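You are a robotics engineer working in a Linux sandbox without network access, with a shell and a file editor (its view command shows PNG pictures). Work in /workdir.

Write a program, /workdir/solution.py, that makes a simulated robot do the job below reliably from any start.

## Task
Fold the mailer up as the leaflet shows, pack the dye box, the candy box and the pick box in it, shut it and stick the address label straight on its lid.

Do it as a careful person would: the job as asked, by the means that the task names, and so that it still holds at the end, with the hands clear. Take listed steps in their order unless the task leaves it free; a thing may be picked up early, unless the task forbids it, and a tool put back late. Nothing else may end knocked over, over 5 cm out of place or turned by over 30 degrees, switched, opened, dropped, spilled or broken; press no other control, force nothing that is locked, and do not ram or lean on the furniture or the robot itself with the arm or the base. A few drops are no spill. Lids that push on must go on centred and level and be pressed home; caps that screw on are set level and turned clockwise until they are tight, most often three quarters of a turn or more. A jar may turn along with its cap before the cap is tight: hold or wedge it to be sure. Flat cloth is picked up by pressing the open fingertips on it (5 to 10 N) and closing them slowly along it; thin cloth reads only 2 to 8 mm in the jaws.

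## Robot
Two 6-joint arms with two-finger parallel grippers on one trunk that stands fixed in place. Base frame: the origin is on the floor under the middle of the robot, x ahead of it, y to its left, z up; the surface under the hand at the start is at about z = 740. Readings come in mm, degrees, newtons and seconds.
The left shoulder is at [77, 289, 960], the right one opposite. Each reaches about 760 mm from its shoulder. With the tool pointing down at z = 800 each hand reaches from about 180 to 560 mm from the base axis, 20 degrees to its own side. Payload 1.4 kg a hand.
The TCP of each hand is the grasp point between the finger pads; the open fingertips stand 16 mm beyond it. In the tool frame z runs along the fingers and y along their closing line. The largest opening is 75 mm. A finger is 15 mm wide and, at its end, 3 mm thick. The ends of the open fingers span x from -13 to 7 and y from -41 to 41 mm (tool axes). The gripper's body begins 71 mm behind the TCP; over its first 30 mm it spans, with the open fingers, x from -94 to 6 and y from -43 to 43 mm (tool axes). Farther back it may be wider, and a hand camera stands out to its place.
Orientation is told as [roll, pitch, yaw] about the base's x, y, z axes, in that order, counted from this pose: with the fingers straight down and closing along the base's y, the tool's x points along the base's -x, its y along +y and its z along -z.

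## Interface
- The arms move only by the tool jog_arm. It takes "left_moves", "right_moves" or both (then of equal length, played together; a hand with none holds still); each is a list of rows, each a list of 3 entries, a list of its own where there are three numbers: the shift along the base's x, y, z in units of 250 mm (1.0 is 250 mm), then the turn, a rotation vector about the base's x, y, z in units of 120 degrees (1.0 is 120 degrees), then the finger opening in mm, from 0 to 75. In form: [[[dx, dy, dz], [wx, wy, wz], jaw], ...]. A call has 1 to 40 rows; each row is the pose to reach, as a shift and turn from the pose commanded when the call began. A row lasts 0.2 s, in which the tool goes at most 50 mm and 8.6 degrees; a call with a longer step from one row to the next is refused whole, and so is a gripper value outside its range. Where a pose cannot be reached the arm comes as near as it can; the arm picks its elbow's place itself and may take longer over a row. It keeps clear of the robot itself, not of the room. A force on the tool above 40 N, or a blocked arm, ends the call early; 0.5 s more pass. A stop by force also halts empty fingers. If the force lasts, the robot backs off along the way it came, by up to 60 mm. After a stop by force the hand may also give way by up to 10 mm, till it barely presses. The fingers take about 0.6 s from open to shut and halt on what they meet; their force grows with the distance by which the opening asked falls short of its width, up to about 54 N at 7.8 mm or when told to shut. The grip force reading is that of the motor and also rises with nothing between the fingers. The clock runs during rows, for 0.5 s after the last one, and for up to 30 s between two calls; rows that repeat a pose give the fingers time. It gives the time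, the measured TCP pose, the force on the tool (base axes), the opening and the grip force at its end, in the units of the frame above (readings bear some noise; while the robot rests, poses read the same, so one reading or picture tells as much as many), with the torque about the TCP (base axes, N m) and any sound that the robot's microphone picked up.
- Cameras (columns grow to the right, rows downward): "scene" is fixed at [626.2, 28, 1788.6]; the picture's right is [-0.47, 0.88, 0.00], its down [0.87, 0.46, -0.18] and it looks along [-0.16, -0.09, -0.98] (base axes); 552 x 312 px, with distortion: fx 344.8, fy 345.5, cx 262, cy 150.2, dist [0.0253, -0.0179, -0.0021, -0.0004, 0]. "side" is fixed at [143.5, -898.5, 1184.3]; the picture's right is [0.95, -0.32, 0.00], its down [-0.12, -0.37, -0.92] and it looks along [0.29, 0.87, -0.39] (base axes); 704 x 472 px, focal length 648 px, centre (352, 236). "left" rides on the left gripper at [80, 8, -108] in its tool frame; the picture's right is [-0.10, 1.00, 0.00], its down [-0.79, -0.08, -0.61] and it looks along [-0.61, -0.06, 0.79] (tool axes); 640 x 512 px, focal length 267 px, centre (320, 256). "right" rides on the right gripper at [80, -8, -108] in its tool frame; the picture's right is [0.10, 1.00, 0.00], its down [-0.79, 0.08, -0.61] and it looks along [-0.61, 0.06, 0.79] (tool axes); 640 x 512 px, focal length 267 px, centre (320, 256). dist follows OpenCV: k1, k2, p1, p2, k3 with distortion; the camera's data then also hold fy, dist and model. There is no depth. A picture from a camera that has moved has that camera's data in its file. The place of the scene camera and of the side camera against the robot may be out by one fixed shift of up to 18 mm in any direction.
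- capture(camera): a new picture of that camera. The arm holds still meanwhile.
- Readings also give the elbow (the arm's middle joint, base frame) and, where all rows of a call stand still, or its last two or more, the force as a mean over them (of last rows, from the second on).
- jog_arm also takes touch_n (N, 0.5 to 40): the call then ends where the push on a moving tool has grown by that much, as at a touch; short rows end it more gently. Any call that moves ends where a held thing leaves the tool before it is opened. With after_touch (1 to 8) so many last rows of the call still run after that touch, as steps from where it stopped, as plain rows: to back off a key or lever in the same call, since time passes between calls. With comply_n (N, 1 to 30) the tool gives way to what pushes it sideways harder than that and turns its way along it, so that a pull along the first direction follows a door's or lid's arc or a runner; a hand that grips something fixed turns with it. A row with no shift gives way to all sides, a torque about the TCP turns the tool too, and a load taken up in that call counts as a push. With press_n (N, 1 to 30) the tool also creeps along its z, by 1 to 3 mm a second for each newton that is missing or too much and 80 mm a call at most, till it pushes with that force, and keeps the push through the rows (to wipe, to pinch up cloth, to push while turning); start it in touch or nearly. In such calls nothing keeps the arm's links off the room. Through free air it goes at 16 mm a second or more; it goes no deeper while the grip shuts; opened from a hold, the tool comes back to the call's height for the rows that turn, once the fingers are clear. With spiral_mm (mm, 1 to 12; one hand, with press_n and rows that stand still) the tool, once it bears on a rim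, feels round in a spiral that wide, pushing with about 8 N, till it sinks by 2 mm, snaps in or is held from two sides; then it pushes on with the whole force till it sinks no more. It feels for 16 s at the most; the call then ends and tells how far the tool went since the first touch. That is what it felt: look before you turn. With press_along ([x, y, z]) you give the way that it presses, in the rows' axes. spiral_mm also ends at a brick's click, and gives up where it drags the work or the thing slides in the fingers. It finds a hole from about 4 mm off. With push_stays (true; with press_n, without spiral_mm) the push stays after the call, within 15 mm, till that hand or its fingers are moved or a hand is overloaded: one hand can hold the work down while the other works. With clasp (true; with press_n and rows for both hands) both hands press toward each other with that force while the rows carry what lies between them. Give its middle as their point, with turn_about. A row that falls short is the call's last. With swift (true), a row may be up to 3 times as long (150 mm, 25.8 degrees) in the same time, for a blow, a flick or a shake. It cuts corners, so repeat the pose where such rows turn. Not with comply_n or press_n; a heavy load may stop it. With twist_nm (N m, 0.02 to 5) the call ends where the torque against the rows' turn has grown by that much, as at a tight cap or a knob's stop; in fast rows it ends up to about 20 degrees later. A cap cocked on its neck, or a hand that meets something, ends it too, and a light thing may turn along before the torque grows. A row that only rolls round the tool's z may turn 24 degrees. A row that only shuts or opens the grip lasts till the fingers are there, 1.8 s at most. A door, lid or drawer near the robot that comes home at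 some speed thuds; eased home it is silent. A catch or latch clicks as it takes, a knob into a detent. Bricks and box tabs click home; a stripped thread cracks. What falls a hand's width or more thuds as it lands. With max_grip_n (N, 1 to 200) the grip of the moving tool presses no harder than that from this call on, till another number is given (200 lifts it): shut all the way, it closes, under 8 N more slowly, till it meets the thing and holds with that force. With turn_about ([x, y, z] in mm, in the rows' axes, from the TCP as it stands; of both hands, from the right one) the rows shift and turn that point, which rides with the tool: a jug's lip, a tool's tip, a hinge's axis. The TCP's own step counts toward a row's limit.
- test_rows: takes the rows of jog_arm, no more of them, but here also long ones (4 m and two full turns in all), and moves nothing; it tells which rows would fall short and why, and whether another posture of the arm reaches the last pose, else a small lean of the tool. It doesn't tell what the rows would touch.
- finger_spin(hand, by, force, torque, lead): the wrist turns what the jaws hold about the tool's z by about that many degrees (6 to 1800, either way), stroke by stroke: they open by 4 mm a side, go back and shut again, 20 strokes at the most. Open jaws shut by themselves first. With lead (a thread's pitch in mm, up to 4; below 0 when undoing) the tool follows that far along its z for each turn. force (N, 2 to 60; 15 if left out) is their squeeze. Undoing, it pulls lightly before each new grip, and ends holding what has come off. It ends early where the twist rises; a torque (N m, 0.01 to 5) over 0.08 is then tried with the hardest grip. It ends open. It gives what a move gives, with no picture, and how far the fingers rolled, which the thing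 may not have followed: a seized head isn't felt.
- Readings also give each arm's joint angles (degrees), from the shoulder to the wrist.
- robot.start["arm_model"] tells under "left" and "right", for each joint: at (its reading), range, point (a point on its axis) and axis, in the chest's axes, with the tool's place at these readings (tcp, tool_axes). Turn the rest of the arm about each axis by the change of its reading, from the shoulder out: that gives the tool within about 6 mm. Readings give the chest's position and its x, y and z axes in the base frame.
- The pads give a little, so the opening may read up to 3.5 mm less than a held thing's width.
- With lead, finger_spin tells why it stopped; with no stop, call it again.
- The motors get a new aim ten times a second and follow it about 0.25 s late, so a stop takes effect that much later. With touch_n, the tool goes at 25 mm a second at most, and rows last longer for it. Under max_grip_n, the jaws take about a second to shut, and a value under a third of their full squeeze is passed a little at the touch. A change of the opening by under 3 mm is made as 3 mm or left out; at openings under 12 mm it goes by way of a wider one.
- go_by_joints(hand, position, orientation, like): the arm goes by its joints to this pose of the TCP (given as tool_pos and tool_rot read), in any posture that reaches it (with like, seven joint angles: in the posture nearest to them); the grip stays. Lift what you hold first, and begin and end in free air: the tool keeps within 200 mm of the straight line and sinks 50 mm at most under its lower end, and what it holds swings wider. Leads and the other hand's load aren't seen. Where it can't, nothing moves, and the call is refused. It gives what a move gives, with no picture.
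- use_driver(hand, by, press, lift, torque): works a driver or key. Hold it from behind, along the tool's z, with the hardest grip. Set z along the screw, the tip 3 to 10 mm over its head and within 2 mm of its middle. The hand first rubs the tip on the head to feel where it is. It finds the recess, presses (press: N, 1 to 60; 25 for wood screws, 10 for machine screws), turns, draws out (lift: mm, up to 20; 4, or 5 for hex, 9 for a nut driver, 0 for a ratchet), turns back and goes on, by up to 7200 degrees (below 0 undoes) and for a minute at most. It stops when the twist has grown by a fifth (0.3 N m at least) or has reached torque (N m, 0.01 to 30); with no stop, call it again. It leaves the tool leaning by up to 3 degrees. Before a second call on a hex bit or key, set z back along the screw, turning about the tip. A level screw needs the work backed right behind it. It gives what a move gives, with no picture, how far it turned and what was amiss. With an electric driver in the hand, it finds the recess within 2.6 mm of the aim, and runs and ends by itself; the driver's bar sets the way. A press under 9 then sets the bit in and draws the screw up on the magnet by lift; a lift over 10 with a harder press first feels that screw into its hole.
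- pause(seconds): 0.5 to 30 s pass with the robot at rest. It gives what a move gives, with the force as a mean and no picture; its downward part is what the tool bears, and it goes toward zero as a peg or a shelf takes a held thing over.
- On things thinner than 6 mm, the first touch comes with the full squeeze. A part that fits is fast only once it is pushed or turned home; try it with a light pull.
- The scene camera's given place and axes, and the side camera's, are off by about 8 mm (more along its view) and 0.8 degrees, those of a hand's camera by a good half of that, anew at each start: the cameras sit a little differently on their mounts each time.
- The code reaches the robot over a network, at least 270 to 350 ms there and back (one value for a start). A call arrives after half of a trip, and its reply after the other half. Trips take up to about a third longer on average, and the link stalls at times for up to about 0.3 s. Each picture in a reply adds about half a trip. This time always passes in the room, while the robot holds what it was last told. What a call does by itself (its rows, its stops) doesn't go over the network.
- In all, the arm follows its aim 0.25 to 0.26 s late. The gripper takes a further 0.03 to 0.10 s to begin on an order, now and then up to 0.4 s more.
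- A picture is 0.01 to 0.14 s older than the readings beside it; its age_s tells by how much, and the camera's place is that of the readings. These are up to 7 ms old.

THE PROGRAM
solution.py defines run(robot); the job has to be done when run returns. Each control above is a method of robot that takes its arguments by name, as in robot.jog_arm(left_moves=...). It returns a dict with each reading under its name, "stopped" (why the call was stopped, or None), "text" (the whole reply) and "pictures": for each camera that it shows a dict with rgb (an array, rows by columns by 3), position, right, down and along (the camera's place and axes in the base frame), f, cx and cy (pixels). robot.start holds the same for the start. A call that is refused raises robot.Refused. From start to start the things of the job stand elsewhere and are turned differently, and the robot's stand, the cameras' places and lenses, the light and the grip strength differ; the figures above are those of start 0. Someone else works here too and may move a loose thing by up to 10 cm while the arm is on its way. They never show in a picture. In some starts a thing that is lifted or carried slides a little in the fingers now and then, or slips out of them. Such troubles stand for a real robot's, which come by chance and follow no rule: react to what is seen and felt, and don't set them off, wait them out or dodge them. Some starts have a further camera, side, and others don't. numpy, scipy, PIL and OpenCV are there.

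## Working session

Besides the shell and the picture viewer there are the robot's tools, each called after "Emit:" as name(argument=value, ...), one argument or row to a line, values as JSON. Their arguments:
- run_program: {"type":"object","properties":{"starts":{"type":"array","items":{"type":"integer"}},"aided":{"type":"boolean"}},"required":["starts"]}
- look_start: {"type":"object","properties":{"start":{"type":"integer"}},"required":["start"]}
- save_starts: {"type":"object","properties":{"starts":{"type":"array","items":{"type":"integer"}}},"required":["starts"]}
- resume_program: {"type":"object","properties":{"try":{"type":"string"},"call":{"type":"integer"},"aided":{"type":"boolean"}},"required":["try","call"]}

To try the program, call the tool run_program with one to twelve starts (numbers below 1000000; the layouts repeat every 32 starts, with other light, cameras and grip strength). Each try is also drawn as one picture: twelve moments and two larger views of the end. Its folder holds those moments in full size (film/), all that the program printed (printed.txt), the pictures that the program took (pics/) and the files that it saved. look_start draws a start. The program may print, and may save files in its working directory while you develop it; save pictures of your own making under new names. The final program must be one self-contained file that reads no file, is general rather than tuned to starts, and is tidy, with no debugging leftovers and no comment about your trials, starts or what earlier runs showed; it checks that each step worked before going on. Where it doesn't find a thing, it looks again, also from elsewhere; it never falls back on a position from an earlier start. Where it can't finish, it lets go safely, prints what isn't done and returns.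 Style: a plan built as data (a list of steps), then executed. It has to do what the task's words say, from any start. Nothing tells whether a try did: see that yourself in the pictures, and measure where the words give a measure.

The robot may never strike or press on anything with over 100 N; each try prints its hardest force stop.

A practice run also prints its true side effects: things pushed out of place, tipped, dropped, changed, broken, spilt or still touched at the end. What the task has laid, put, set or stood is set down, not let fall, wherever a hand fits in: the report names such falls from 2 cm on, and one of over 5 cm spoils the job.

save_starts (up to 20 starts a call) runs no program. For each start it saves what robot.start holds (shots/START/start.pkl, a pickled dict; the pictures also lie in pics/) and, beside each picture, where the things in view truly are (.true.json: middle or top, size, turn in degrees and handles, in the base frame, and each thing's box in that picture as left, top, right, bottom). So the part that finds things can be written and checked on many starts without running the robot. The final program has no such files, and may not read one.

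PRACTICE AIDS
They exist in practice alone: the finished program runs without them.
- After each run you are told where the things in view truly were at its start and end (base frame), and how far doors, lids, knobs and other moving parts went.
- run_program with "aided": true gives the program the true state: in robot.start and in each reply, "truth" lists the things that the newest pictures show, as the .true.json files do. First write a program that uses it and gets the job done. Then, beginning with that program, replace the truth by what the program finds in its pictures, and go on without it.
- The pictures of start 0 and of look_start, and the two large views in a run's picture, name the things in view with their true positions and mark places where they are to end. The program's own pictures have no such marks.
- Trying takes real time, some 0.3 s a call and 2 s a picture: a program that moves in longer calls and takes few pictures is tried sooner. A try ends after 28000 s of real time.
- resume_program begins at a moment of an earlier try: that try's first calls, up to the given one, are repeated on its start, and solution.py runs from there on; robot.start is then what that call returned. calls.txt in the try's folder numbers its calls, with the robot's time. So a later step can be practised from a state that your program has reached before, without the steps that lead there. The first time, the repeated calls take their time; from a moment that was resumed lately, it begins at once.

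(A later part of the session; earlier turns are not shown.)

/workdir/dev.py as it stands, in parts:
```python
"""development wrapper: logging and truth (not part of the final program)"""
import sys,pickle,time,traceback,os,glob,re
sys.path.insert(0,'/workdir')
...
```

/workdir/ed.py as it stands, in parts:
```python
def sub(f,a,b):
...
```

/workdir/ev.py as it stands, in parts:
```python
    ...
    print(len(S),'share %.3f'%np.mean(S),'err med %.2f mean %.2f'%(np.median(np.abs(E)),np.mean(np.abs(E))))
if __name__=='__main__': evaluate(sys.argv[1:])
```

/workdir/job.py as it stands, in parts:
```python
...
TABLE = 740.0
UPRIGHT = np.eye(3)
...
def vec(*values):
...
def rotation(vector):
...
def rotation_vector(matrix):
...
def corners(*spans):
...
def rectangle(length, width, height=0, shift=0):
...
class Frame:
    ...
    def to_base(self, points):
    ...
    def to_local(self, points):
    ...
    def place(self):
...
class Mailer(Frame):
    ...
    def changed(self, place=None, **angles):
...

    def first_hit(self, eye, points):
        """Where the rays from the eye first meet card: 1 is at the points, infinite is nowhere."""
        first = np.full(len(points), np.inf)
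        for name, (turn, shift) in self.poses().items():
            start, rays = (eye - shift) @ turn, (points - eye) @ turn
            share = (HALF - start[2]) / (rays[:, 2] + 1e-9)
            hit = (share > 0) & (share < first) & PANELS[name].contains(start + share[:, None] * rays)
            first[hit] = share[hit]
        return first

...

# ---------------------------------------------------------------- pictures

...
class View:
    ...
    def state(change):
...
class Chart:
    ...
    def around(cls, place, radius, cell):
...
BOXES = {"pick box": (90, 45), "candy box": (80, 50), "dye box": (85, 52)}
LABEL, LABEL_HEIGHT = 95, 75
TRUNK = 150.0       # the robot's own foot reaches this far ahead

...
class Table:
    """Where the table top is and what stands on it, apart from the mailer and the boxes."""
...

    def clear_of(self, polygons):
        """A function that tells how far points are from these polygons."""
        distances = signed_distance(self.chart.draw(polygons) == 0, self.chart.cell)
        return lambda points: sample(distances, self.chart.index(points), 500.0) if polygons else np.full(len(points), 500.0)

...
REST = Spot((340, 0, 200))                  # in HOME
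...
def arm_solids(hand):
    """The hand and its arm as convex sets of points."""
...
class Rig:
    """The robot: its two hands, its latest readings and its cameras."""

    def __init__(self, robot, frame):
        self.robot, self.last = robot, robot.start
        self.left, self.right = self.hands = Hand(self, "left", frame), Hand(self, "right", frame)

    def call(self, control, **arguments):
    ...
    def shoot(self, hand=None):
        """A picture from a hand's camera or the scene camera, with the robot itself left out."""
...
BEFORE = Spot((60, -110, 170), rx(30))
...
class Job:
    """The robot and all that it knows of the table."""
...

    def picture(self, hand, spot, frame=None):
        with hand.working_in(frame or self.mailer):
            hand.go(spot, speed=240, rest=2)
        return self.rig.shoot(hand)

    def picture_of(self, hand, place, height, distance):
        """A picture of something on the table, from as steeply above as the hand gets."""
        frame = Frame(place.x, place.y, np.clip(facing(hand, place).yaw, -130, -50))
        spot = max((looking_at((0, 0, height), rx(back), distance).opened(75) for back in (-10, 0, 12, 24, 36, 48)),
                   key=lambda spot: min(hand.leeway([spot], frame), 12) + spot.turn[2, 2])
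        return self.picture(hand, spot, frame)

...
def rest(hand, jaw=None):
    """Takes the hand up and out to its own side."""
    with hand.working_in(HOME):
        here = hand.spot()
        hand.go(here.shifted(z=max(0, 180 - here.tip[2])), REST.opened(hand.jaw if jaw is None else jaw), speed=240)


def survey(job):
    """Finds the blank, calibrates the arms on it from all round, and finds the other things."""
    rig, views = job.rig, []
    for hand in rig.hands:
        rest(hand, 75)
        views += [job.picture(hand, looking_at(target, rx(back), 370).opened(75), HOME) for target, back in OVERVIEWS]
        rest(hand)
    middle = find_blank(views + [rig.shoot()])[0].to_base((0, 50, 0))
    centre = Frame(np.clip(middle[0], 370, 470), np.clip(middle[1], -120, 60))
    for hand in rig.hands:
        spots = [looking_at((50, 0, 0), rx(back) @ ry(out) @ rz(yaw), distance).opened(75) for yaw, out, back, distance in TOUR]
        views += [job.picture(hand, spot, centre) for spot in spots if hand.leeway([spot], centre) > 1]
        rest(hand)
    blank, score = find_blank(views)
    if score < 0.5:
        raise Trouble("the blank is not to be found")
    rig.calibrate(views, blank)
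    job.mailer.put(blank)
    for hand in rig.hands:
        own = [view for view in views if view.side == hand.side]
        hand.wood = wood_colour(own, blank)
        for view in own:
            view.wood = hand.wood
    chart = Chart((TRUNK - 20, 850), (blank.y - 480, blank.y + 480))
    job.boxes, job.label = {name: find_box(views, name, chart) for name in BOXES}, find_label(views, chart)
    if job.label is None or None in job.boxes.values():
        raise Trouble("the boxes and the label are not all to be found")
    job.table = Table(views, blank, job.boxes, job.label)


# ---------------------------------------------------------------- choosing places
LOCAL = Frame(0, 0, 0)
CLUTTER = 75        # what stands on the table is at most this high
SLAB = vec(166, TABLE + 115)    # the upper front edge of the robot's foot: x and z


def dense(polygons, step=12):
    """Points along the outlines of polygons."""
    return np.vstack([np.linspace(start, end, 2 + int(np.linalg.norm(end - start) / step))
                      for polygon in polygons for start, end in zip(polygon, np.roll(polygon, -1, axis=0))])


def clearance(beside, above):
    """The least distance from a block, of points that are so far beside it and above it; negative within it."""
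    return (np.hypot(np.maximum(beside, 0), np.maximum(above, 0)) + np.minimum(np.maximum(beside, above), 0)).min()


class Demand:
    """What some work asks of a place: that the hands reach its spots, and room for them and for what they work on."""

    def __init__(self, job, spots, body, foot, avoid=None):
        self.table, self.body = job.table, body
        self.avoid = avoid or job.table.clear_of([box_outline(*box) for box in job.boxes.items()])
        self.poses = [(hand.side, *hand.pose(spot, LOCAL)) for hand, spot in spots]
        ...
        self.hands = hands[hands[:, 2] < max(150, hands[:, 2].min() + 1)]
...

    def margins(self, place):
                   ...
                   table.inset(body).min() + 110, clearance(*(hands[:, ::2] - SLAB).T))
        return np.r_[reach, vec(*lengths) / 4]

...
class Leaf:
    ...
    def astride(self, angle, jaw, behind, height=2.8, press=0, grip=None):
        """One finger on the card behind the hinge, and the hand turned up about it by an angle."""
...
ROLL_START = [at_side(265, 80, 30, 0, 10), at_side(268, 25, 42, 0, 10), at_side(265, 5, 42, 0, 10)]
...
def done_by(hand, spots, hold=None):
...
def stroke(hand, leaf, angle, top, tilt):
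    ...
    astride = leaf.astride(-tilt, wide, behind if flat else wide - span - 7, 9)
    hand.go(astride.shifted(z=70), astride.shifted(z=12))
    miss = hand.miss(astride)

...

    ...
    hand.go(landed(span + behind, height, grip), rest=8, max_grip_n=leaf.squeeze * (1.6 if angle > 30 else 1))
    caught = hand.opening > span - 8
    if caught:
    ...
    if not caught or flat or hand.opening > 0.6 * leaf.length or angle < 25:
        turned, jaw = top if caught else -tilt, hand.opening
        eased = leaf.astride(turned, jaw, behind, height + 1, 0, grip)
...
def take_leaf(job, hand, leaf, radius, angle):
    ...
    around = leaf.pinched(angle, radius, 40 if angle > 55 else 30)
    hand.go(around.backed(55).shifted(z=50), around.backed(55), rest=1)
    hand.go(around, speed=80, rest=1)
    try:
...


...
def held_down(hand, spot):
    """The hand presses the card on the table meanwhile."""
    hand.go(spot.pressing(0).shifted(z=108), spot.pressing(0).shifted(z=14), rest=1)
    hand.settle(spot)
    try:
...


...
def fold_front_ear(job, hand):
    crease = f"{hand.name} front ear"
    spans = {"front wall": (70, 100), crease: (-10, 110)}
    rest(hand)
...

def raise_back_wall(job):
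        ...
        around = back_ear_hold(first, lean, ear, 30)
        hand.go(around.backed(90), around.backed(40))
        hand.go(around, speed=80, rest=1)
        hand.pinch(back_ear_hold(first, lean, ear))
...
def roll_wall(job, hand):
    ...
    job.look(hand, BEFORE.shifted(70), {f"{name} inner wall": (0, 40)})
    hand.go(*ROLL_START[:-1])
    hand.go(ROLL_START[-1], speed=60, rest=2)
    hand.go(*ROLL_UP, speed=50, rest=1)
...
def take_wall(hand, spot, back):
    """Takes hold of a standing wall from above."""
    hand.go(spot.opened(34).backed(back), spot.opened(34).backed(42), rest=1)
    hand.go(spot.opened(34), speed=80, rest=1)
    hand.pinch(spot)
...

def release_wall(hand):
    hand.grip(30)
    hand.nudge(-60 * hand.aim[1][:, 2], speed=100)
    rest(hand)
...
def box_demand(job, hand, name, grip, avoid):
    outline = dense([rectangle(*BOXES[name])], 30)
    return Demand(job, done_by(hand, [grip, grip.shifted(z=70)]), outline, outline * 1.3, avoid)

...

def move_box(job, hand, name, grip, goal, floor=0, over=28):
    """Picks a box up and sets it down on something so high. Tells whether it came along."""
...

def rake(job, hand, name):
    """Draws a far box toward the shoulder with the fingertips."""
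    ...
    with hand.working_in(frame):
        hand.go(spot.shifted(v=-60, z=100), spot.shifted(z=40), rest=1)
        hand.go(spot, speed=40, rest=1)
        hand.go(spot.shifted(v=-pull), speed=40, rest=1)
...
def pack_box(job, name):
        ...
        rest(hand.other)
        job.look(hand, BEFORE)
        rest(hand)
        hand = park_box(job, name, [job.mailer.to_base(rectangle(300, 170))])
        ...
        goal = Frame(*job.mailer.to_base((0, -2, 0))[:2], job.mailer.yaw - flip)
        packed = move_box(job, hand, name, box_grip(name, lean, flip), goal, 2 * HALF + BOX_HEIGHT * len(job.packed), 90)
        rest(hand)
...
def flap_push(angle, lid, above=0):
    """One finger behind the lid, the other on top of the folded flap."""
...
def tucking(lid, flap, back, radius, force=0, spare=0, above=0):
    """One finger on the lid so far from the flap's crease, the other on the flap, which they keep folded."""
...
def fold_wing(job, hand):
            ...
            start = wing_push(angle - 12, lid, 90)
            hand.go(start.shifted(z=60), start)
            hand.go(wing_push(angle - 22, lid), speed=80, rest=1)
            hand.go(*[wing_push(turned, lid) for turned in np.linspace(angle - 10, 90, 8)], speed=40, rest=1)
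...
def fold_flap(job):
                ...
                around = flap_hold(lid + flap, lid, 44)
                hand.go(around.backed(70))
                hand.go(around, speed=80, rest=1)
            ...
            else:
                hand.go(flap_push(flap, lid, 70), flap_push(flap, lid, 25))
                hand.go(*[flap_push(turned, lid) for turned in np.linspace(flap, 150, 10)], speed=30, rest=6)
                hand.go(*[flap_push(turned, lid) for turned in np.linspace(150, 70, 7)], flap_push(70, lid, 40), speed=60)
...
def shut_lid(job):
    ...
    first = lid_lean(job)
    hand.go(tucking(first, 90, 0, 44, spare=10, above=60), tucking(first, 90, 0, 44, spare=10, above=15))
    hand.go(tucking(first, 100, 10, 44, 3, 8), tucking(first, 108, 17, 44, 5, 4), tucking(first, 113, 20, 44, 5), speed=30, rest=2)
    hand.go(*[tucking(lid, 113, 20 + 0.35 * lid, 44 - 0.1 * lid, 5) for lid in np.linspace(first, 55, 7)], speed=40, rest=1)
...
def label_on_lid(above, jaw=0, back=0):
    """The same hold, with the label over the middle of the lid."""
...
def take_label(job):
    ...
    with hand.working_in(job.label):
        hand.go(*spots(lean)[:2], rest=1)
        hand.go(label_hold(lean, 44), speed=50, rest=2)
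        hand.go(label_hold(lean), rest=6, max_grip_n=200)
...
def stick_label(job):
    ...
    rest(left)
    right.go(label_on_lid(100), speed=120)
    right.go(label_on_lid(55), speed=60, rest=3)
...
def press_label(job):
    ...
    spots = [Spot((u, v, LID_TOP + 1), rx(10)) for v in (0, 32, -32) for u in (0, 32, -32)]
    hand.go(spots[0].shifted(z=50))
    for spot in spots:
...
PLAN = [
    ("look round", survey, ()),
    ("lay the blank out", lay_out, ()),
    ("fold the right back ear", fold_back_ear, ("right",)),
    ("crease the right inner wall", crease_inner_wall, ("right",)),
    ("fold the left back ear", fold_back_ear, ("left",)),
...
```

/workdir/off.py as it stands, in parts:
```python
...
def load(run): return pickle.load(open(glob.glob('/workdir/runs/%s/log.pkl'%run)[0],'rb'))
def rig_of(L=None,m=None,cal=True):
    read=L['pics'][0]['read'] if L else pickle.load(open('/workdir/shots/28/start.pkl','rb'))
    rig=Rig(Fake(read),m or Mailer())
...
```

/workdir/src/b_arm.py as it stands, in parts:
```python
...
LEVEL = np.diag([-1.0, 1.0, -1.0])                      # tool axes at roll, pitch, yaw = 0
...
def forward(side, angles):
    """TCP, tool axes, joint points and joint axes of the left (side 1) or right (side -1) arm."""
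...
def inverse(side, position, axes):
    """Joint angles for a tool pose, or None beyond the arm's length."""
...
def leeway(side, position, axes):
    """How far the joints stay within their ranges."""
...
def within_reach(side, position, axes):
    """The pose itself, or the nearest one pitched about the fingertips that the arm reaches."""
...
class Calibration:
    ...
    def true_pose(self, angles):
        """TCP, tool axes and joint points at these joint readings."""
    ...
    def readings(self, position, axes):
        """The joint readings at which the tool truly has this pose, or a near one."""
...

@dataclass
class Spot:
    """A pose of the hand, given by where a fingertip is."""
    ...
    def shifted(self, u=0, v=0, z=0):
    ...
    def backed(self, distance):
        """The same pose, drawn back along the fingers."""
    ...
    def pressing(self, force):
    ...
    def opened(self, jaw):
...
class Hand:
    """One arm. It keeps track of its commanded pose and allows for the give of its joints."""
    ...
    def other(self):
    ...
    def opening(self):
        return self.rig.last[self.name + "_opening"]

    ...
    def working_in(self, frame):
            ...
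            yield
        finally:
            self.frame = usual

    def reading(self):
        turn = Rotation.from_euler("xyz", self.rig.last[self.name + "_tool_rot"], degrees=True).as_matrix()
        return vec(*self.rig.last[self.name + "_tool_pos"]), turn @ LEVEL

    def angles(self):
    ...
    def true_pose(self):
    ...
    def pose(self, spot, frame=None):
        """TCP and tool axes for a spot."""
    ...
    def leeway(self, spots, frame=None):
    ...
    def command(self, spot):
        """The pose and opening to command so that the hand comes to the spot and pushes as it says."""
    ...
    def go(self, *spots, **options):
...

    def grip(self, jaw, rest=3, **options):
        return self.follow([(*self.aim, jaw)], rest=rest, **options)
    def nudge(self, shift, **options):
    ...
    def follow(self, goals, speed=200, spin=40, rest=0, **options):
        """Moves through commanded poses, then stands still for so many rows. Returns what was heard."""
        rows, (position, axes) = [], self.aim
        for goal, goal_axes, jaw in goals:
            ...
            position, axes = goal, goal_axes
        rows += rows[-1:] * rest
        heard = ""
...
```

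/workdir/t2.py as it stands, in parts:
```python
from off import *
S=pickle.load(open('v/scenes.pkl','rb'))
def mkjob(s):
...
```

```bash
cd /workdir; python3 - <<'E'
from ed import *
sub('b_arm.py','''@dataclass
class Spot:''','''def gap(points, position, axes, jaw):
    """How far the gripper is from the nearest of these points; negative if one is within it."""
    half = max(43, jaw / 2 + 24)
    middles = vec((-11, 0, 5), (-25, 0, -17), (-44, 0, -54), (-44, 0, -160), (46, 0, -123))
    sizes = vec((18, jaw / 2 + 6, 11), (32, jaw / 2 + 14, 11), (51, half, 27), (30, 30, 80), (62, 20, 17))
    beyond = np.abs((points - position) @ axes - middles[:, None]) - sizes[:, None]
    return (np.linalg.norm(np.maximum(beyond, 0), axis=2) + np.minimum(beyond.max(axis=2), 0)).min()


def between(start, end, step, turn_step):
    """Evenly spaced poses after one pose up to another."""
    shift, turn = end[0] - start[0], rotation_vector(end[1] @ start[1].T)
    count = math.ceil(max(np.linalg.norm(shift) / step, np.linalg.norm(turn) / turn_step, 1e-6))
    return [(start[0] + share * shift, rotation(share * turn) @ start[1]) for share in np.arange(1, count + 1) / count]


@dataclass
class Spot:''')
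between('b_arm.py','        rows, (position, axes) = [], self.aim','        rows += rows[-1:]','''        rows = [(*within_reach(self.side, *pose), goal[2])
                for start, goal in zip([self.aim] + goals, goals) for pose in between(start, goal, speed / 5, spin / 5)]
''')
sub('b_arm.py','''    def grip(self, jaw, rest=3''','''    def risk(self, pose, jaw, obstacles):
        """Grows as a pose comes near to obstacles or to the ends of the joints' ranges."""
        return max(0, 25 - gap(obstacles, *pose, jaw)) ** 2 + 30 * max(0, 2 - leeway(self.side, *pose))

    def travel(self, spot, speed=240, rest=0):
        """Goes to a spot through free air, over or round the mailer and the other hand."""
        mailer, obstacles = self.rig.mailer, self.rig.obstacles(self)
        start, goal, jaw = self.true_pose()[:2], self.pose(spot), max(spot.jaw, self.opening)

        def moved(pose, height, out=-np.inf, front=np.inf):
            u, v, z = self.mirror @ mailer.to_local(pose[0])
            return mailer.to_base(self.mirror @ (max(u, out), min(v, front), max(z, height))), pose[1]

        def cost(way):
            poses = [pose for leg in zip([start] + way, way + [goal]) for pose in between(*leg, 30, 12)]
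            return sum(self.risk(pose, jaw, obstacles) + 3 for pose in poses)

        ways = [[]]
        for height in (120, 200, 260):
            first, last = moved(start, height), moved(goal, height)
            ways += [[first], [last], [first, last], [first, moved(start, height, 290), moved(goal, height, 290), last]]
            ways += [[first, (moved(start, height, 280, -50)[0], axes), last] for axes in (start[1], goal[1])]
        end = self.command(spot)
        vias = [(*forward(self.side, self.calibration.readings(*pose))[:2], self.jaw) for pose in min(ways, key=cost)]
        self.follow(vias + [end], speed=speed, rest=rest)

    def grip(self, jaw, rest=3''')
sub('e_rig.py','''    def __init__(self, robot, frame):
        self.robot, self.last = robot, robot.start
        self.left, self.right = self.hands = Hand(self, "left", frame), Hand(self, "right", frame)
''','''    def __init__(self, robot, mailer):
        self.robot, self.last, self.mailer, self.clutter = robot, robot.start, mailer, np.zeros((0, 3))
        self.left, self.right = self.hands = Hand(self, "left", mailer), Hand(self, "right", mailer)

    def obstacles(self, hand):
        """Points on what a hand may run into: the mailer, the other hand and what stands on the table."""
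        gripper, links = arm_solids(hand.other)
        return np.vstack([self.mailer.surface(), *gripper, dense(gripper[-3:], 40), links[-1], self.clutter])
''')
sub('c_mailer.py','''    def first_hit(self''','''    def surface(self):
        """Points on the edges and the faces of the panels."""
        return dense([(polygon - polygon.mean(axis=0)) * size + polygon.mean(axis=0) for polygon in self.polygons() for size in (1, 0.4)], 40)

    def first_hit(self''')
between('g_place.py','def dense(','def clearance(','')
sub('a_geometry.py','''@dataclass
class Frame:''','''def dense(polygons, step=12):
    """Points along the outlines of polygons."""
    return np.vstack([np.linspace(start, end, 1 + int(np.linalg.norm(end - start) / step), endpoint=False)
                      for polygon in polygons for start, end in zip(polygon, np.roll(polygon, -1, axis=0))])


@dataclass
class Frame:''')
sub('g_place.py','CLUTTER = 75        # what stands on the table is at most this high\n','')
sub('d_view2.py','TRUNK = 150.0 ','CLUTTER = 75        # what stands on the table is taken to be this high\nTRUNK = 150.0 ')
sub('d_view2.py','''    def clear_of(self''','''    def clutter(self):
        """Points on top of what stands on the table."""
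        points = np.dstack([self.chart.x, self.chart.y, np.full_like(self.chart.x, TABLE + CLUTTER)])
        return points[::7, ::7][self.taken[::7, ::7]]

    def clear_of(self''')
sub('f_survey.py','''    job.table = Table(views, blank, job.boxes, job.label)
''','''    job.table = Table(views, blank, job.boxes, job.label)
    rig.clutter = job.table.clutter()
''')
between('f_survey.py','    def picture(self','    def picture_of(','''    def picture(self, hand, spot, frame=None):
        """A picture from a spot, or from a safer one near it."""
        obstacles = self.rig.obstacles(hand)
        with hand.working_in(frame or self.mailer):
            shift = min(corners((0, 30, 60), (0, -30, 30, 60), (0, -20, 30)),
                        key=lambda shift: hand.risk(hand.pose(spot.shifted(*shift)), spot.jaw, obstacles) + np.abs(shift).sum() / 2)
            hand.travel(spot.shifted(*shift), rest=2)
        return self.rig.shoot(hand)

''')
between('f_survey.py','        here = hand.spot()','def survey','''        spot = REST.opened(hand.jaw if jaw is None else jaw)
        if np.linalg.norm(hand.spot().tip - spot.tip) > 15 or spot.jaw != hand.jaw:
            hand.travel(spot)


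''')
# stroke
sub('i_fold.py','''    hand.go(astride.shifted(z=70), astride.shifted(z=12))
''','''    hand.travel(astride.shifted(z=70))
    hand.go(astride.shifted(z=12))
''')
between('i_fold.py','    caught = hand.opening > span - 8','        turned, jaw = top if','''    caught = angle > 22 or hand.opening > span - 8
    if caught:
        spots = [leaf.astride(turned, hand.opening, behind, height, leaf.press, grip) for turned in np.r_[np.linspace(-tilt, 5, 8), 12:top:7, top]]
        hand.go(*spots, spin=25, rest=1)
    if not caught or flat or not 1 < hand.opening < 0.6 * leaf.length:
''')
sub('i_fold.py','crease: (-10, 110)}','crease: (-35, 110)}')
sub('i_fold.py','''    hand.go(around.backed(55).shifted(z=50), around.backed(55), rest=1)
''','''    hand.travel(around.backed(55), rest=1)
''')
sub('i_fold.py','''    hand.go(spot.pressing(0).shifted(z=108), spot.pressing(0).shifted(z=14), rest=1)
''','''    hand.travel(spot.pressing(0).shifted(z=90))
    hand.go(spot.pressing(0).shifted(z=14), rest=1)
''')
sub('i_fold.py','''    try:
        yield
    finally:
        rest(hand)
''','''    yield
    hand.go(spot.pressing(0).shifted(z=90))
    rest(hand)
''')
sub('i_fold.py','''        hand.go(around.backed(90), around.backed(40))
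''','''        hand.travel(around.backed(80))
        hand.go(around.backed(40))
''')
sub('i_fold.py','''    hand.go(*ROLL_START[:-1])
''','''    hand.travel(ROLL_START[0])
    hand.go(ROLL_START[1])
''')
sub('i_fold.py','''    hand.go(spot.opened(34).backed(back), spot.opened(34).backed(42), rest=1)
''','''    hand.travel(spot.opened(34).backed(back))
    hand.go(spot.opened(34).backed(42), rest=1)
''')
sub('k_shut.py','''    try:
        yield
    finally:
        release_wall(hand)
''','''    yield
    release_wall(hand)
''')
sub('k_shut.py','job.look(hand, BEFORE)\n','job.look(hand, BEFORE, {"lid": (-15, 25)})\n')
sub('k_shut.py','''            hand.go(start.shifted(z=60), start)
''','''            hand.travel(start)
''')
sub('k_shut.py','hand.go(around.backed(70))','hand.travel(around.backed(70))')
sub('k_shut.py','''                hand.go(flap_push(flap, lid, 70), flap_push(flap, lid, 25))
''','''                hand.travel(flap_push(flap, lid, 50))
                hand.go(flap_push(flap, lid, 25))
''')
sub('k_shut.py','''    hand.go(tucking(first, 90, 0, 44, spare=10, above=60), tucking(first, 90, 0, 44, spare=10, above=15))
''','''    hand.travel(tucking(first, 90, 0, 44, spare=10, above=50))
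    hand.go(tucking(first, 90, 0, 44, spare=10, above=15))
''')
# boxes
sub('g_place.py','''    def __init__(self, job, spots, body, foot, avoid=None):
        self.table, self.body = job.table, body
''','''    def __init__(self, job, spots, body, foot, avoid=None, obstacles=None):
        self.table, self.body, self.obstacles = job.table, body, obstacles
''')
sub('g_place.py','''        return np.r_[reach, vec(*lengths) / 4]''','''        if self.obstacles is not None:
            lengths += (min(gap(self.obstacles, axes @ position + shift, axes @ turn, 70) for _, position, turn in self.poses),)
        return np.r_[reach, vec(*lengths) / 4]''')
sub('j_pack.py','''    outline = dense([rectangle(*BOXES[name])], 30)
    return Demand(job, done_by(hand, [grip, grip.shifted(z=70)]), outline, outline * 1.3, avoid)''','''    outline, card = dense([rectangle(*BOXES[name])], 30), job.mailer.surface()
    standing = card[card[:, 2] > TABLE + 30]
    return Demand(job, done_by(hand, [grip, grip.shifted(z=70)]), outline, outline * 1.3, avoid, standing if len(standing) else None)''')
between('j_pack.py','def move_box(','def rake(','''def move_box(job, hand, name, grip, goal, floor=0):
    """Picks a box up and sets it down on the table, or on something so high in the mailer. Tells whether it came along."""
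    width, shut, over = BOXES[name][1], replace(grip, grip=0), 95 if floor else 28
    with hand.working_in(job.boxes[name]):
        hand.travel(grip.shifted(z=80))
        hand.go(grip.shifted(z=26), rest=1)
        hand.go(grip, speed=40, rest=1)
        hand.go(shut, rest=6, max_grip_n=18)
        if abs(hand.opening - width + 1) < 5:
            hand.go(shut.shifted(z=over), speed=80)
    held = abs(hand.opening - width + 1) < 5
    with hand.working_in(goal):
        if held and floor:
            hand.travel(shut.shifted(z=over), 150)
        for spot, speed in ((shut.shifted(z=over), 150), (shut.shifted(z=floor + 8), 80), (shut.shifted(z=floor).pressing(2), 20)):
            if held:
                hand.go(spot, speed=speed, rest=1)
                held = hand.opening > width - 6
    job.boxes[name] = Frame(*hand.true_pose()[0][:2], goal.yaw)
    hand.grip(width + 8, max_grip_n=200)
    hand.nudge((0, 0, max(100 - floor, 40)), speed=100)
    return held


''')
sub('j_pack.py','BOX_HEIGHT * len(job.packed), 90)','BOX_HEIGHT * len(job.packed))')
sub('j_pack.py','''        hand.go(spot.shifted(v=-60, z=100), spot.shifted(z=40), rest=1)
''','''        hand.travel(spot.shifted(v=-60, z=100))
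        hand.go(spot.shifted(z=40), rest=1)
''')
sub('l_label.py','''        hand.go(*spots(lean)[:2], rest=1)
''','''        hand.travel(spots(lean)[0])
        hand.go(spots(lean)[1], rest=1)
''')
sub('l_label.py','right.go(label_on_lid(100), speed=120)','right.travel(label_on_lid(100), 120)')
sub('l_label.py','hand.go(spots[0].shifted(z=50))','hand.travel(spots[0].shifted(z=50))')
E
python3 build.py; cat > dry.py <<'E'
"""dry run with an ideal robot: reach, clearances, call counts (development only)"""
from off import *
import io,contextlib
class Ideal:
    class Refused(Exception): pass
    def __init__(s,read): s.start=s.r={k:v for k,v in read.items() if k not in('pictures','truth')};s.r['time']=0;s.n=0;s.job=None;s.log=[];s.width=2.2
    def put(s,h,p,R,jaw):
        s.r=dict(s.r);s.r[h+'_tool_pos']=list(p);s.r[h+'_tool_rot']=list(Rotation.from_matrix(R@LEVEL).as_euler('xyz',degrees=True));s.r[h+'_opening']=jaw;s.r['stopped']=None;s.r['heard']='click'
    def jog_arm(s,**k):
        s.n+=1
        for hand in s.job.rig.hands:
            rows=k.get(hand.name+'_moves')
            if not rows: continue
            p0,R0=hand.aim;where=[f.name for f in __import__('traceback').extract_stack() if f.filename.endswith('job.py') and f.name not in('send','call','follow','go','perform')]
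            g,l=arm_solids(hand.other);other=np.vstack([*g,dense(g[-3:],30)]);card=s.job.mailer.surface();prev=(vec(0,0,0),UPRIGHT)
            for d,w,jaw in rows:
                d,W=vec(*d)*250,rotation(vec(*w)*120);p,R=p0+d,W@R0
                if np.linalg.norm(d-prev[0])>50.01 or np.linalg.norm(rotation_vector(W@prev[1].T))>8.6: s.log.append(('STEP',where[-2:],-99))
                prev=d,W;s.r['time']+=.2
                q=inverse(hand.side,p,R);pt,Rt,_=hand.calibration.true_pose(q)
                if leeway(hand.side,p,R)<1.01: s.log.append(('reach '+hand.name[0],where[-2:],leeway(hand.side,p,R)))
                for tag,pts,lim in (('other',other,25),('clutter',s.job.rig.clutter,8),('card',card,10 if where[-1]=='travel' else -99),('slab',SLABP,8)):
                    x=gap(pts,pt,Rt,jaw) if len(pts) else 99
                    if x<lim: s.log.append((tag+' '+hand.name[0],where[-2:],x))
            if 'move_box' in where: width=s.box
            else: width=2.2
            s.put(hand.name,p,R,max(jaw,width) if jaw==0 else jaw)
        s.r['time']+=.9;return s.r
    def go_by_joints(s,**k): s.n+=1;return s.r
    def pause(s,seconds): s.r['time']+=seconds;return s.r
SLABP=corners((166,140,110),range(-450,451,25),(855,))
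job.Rig.shoot=lambda s,h=None:(setattr(s.robot,'n',s.robot.n+1),V())[1]
class V:
    def hide(s,*a): pass
job.locate=lambda views,m,spans,far=False:(m.changed(),1)
_st=job.stroke
def stroke(hand,leaf,angle,top,tilt):
    _st(hand,leaf,angle,top,tilt);hand.rig.mailer.angles[leaf.crease]=18 if angle<6 else 31 if angle<22 else 60
job.stroke=stroke
job.Hand.push=lambda s:vec(0,0,-20)
_ep=job.ear_push
_mb=job.move_box
def move_box(j,hand,name,*a,**k):
    j.rig.robot.box=BOXES[name][1]-1;return _mb(j,hand,name,*a,**k)
job.move_box=move_box
def dry(s,scenes=pickle.load(open('v/scenes.pkl','rb')),last=99):
    r=Ideal(pickle.load(open('/workdir/shots/28/start.pkl','rb')));j=Job(r);r.job=j
    b,j.boxes,j.label,j.table=copy.deepcopy(scenes[s]);j.mailer.put(b);j.rig.clutter=j.table.clutter()
    job.find_box=lambda v,name,c:j.boxes[name];job.find_label=lambda v,c:j.label
    look=job.look_at_leaf
    def look_at_leaf(j,hand,leaf):
        if 'ear' in leaf.crease and hand.other.spot().tip[2]<20 and getattr(j,'seen',None)==leaf.crease: j.mailer.angles[leaf.crease]=87
        j.seen=leaf.crease if hand.other.spot().tip[2]<20 else None
        return look(j,hand,leaf)
    job.look_at_leaf=look_at_leaf;out=[];t0=time.process_time()
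    for h in j.rig.hands: rest(h)
    r.log=[]
    try:
        for i,(title,action,args) in list(enumerate(PLAN))[1:last+1]:
            action(j,*[getattr(j.rig,a,a) for a in args]);worst={}
            for tag,where,x in r.log: k=tag+' '+'/'.join(where);worst[k]=min(worst.get(k,99),x)
            r.log=[]
            if worst: out.append('  %d M%.0f,%.0f,%.0f '%(i,j.mailer.x,j.mailer.y,j.mailer.yaw)+'; '.join('%s %.0f'%kv for kv in worst.items()))
    except Exception as e:
        import traceback;out.append('  FAILED %d %r %s'%(i,e,[f.name+':%d'%f.lineno for f in traceback.extract_tb(e.__traceback__)][1:]))
    job.look_at_leaf=look
    print('==',s,'calls',r.n,'time %.0f cpu %.0f'%(r.r['time'],time.process_time()-t0));print('\n'.join(out),flush=True);return j
if __name__=='__main__':
    for s in sys.argv[1:]: dry(int(s))
E
python3 - <<'E'
from off import *
S=pickle.load(open('v/scenes.pkl','rb'))
for s in (28,18,25):
    j=state('109_start%d'%s,1);S[s]=(j.mailer.place(),j.boxes,j.label,j.table)
pickle.dump(S,open('v/scenes.pkl','wb'))
E
python3 dry.py 28 25
```

```text
== 28 calls 400 time 775 cpu 23
  11 M387,-71,-90 card l rest/travel 6
  13 M387,-71,-90 card l rest/travel 9
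  FAILED 14 Trouble('a pose is out of reach') ['pack_box:1878', 'move_box:44', 'move_box:1765', 'travel:392', 'follow:402', 'within_reach:186']
== 25 calls 360 time 700 cpu 19
  11 M436,-38,-99 card l rest/travel 3
  FAILED 14 Trouble('a pose is out of reach') ['pack_box:1878', 'move_box:44', 'move_box:1765', 'travel:392', 'follow:402', 'within_reach:186']
```

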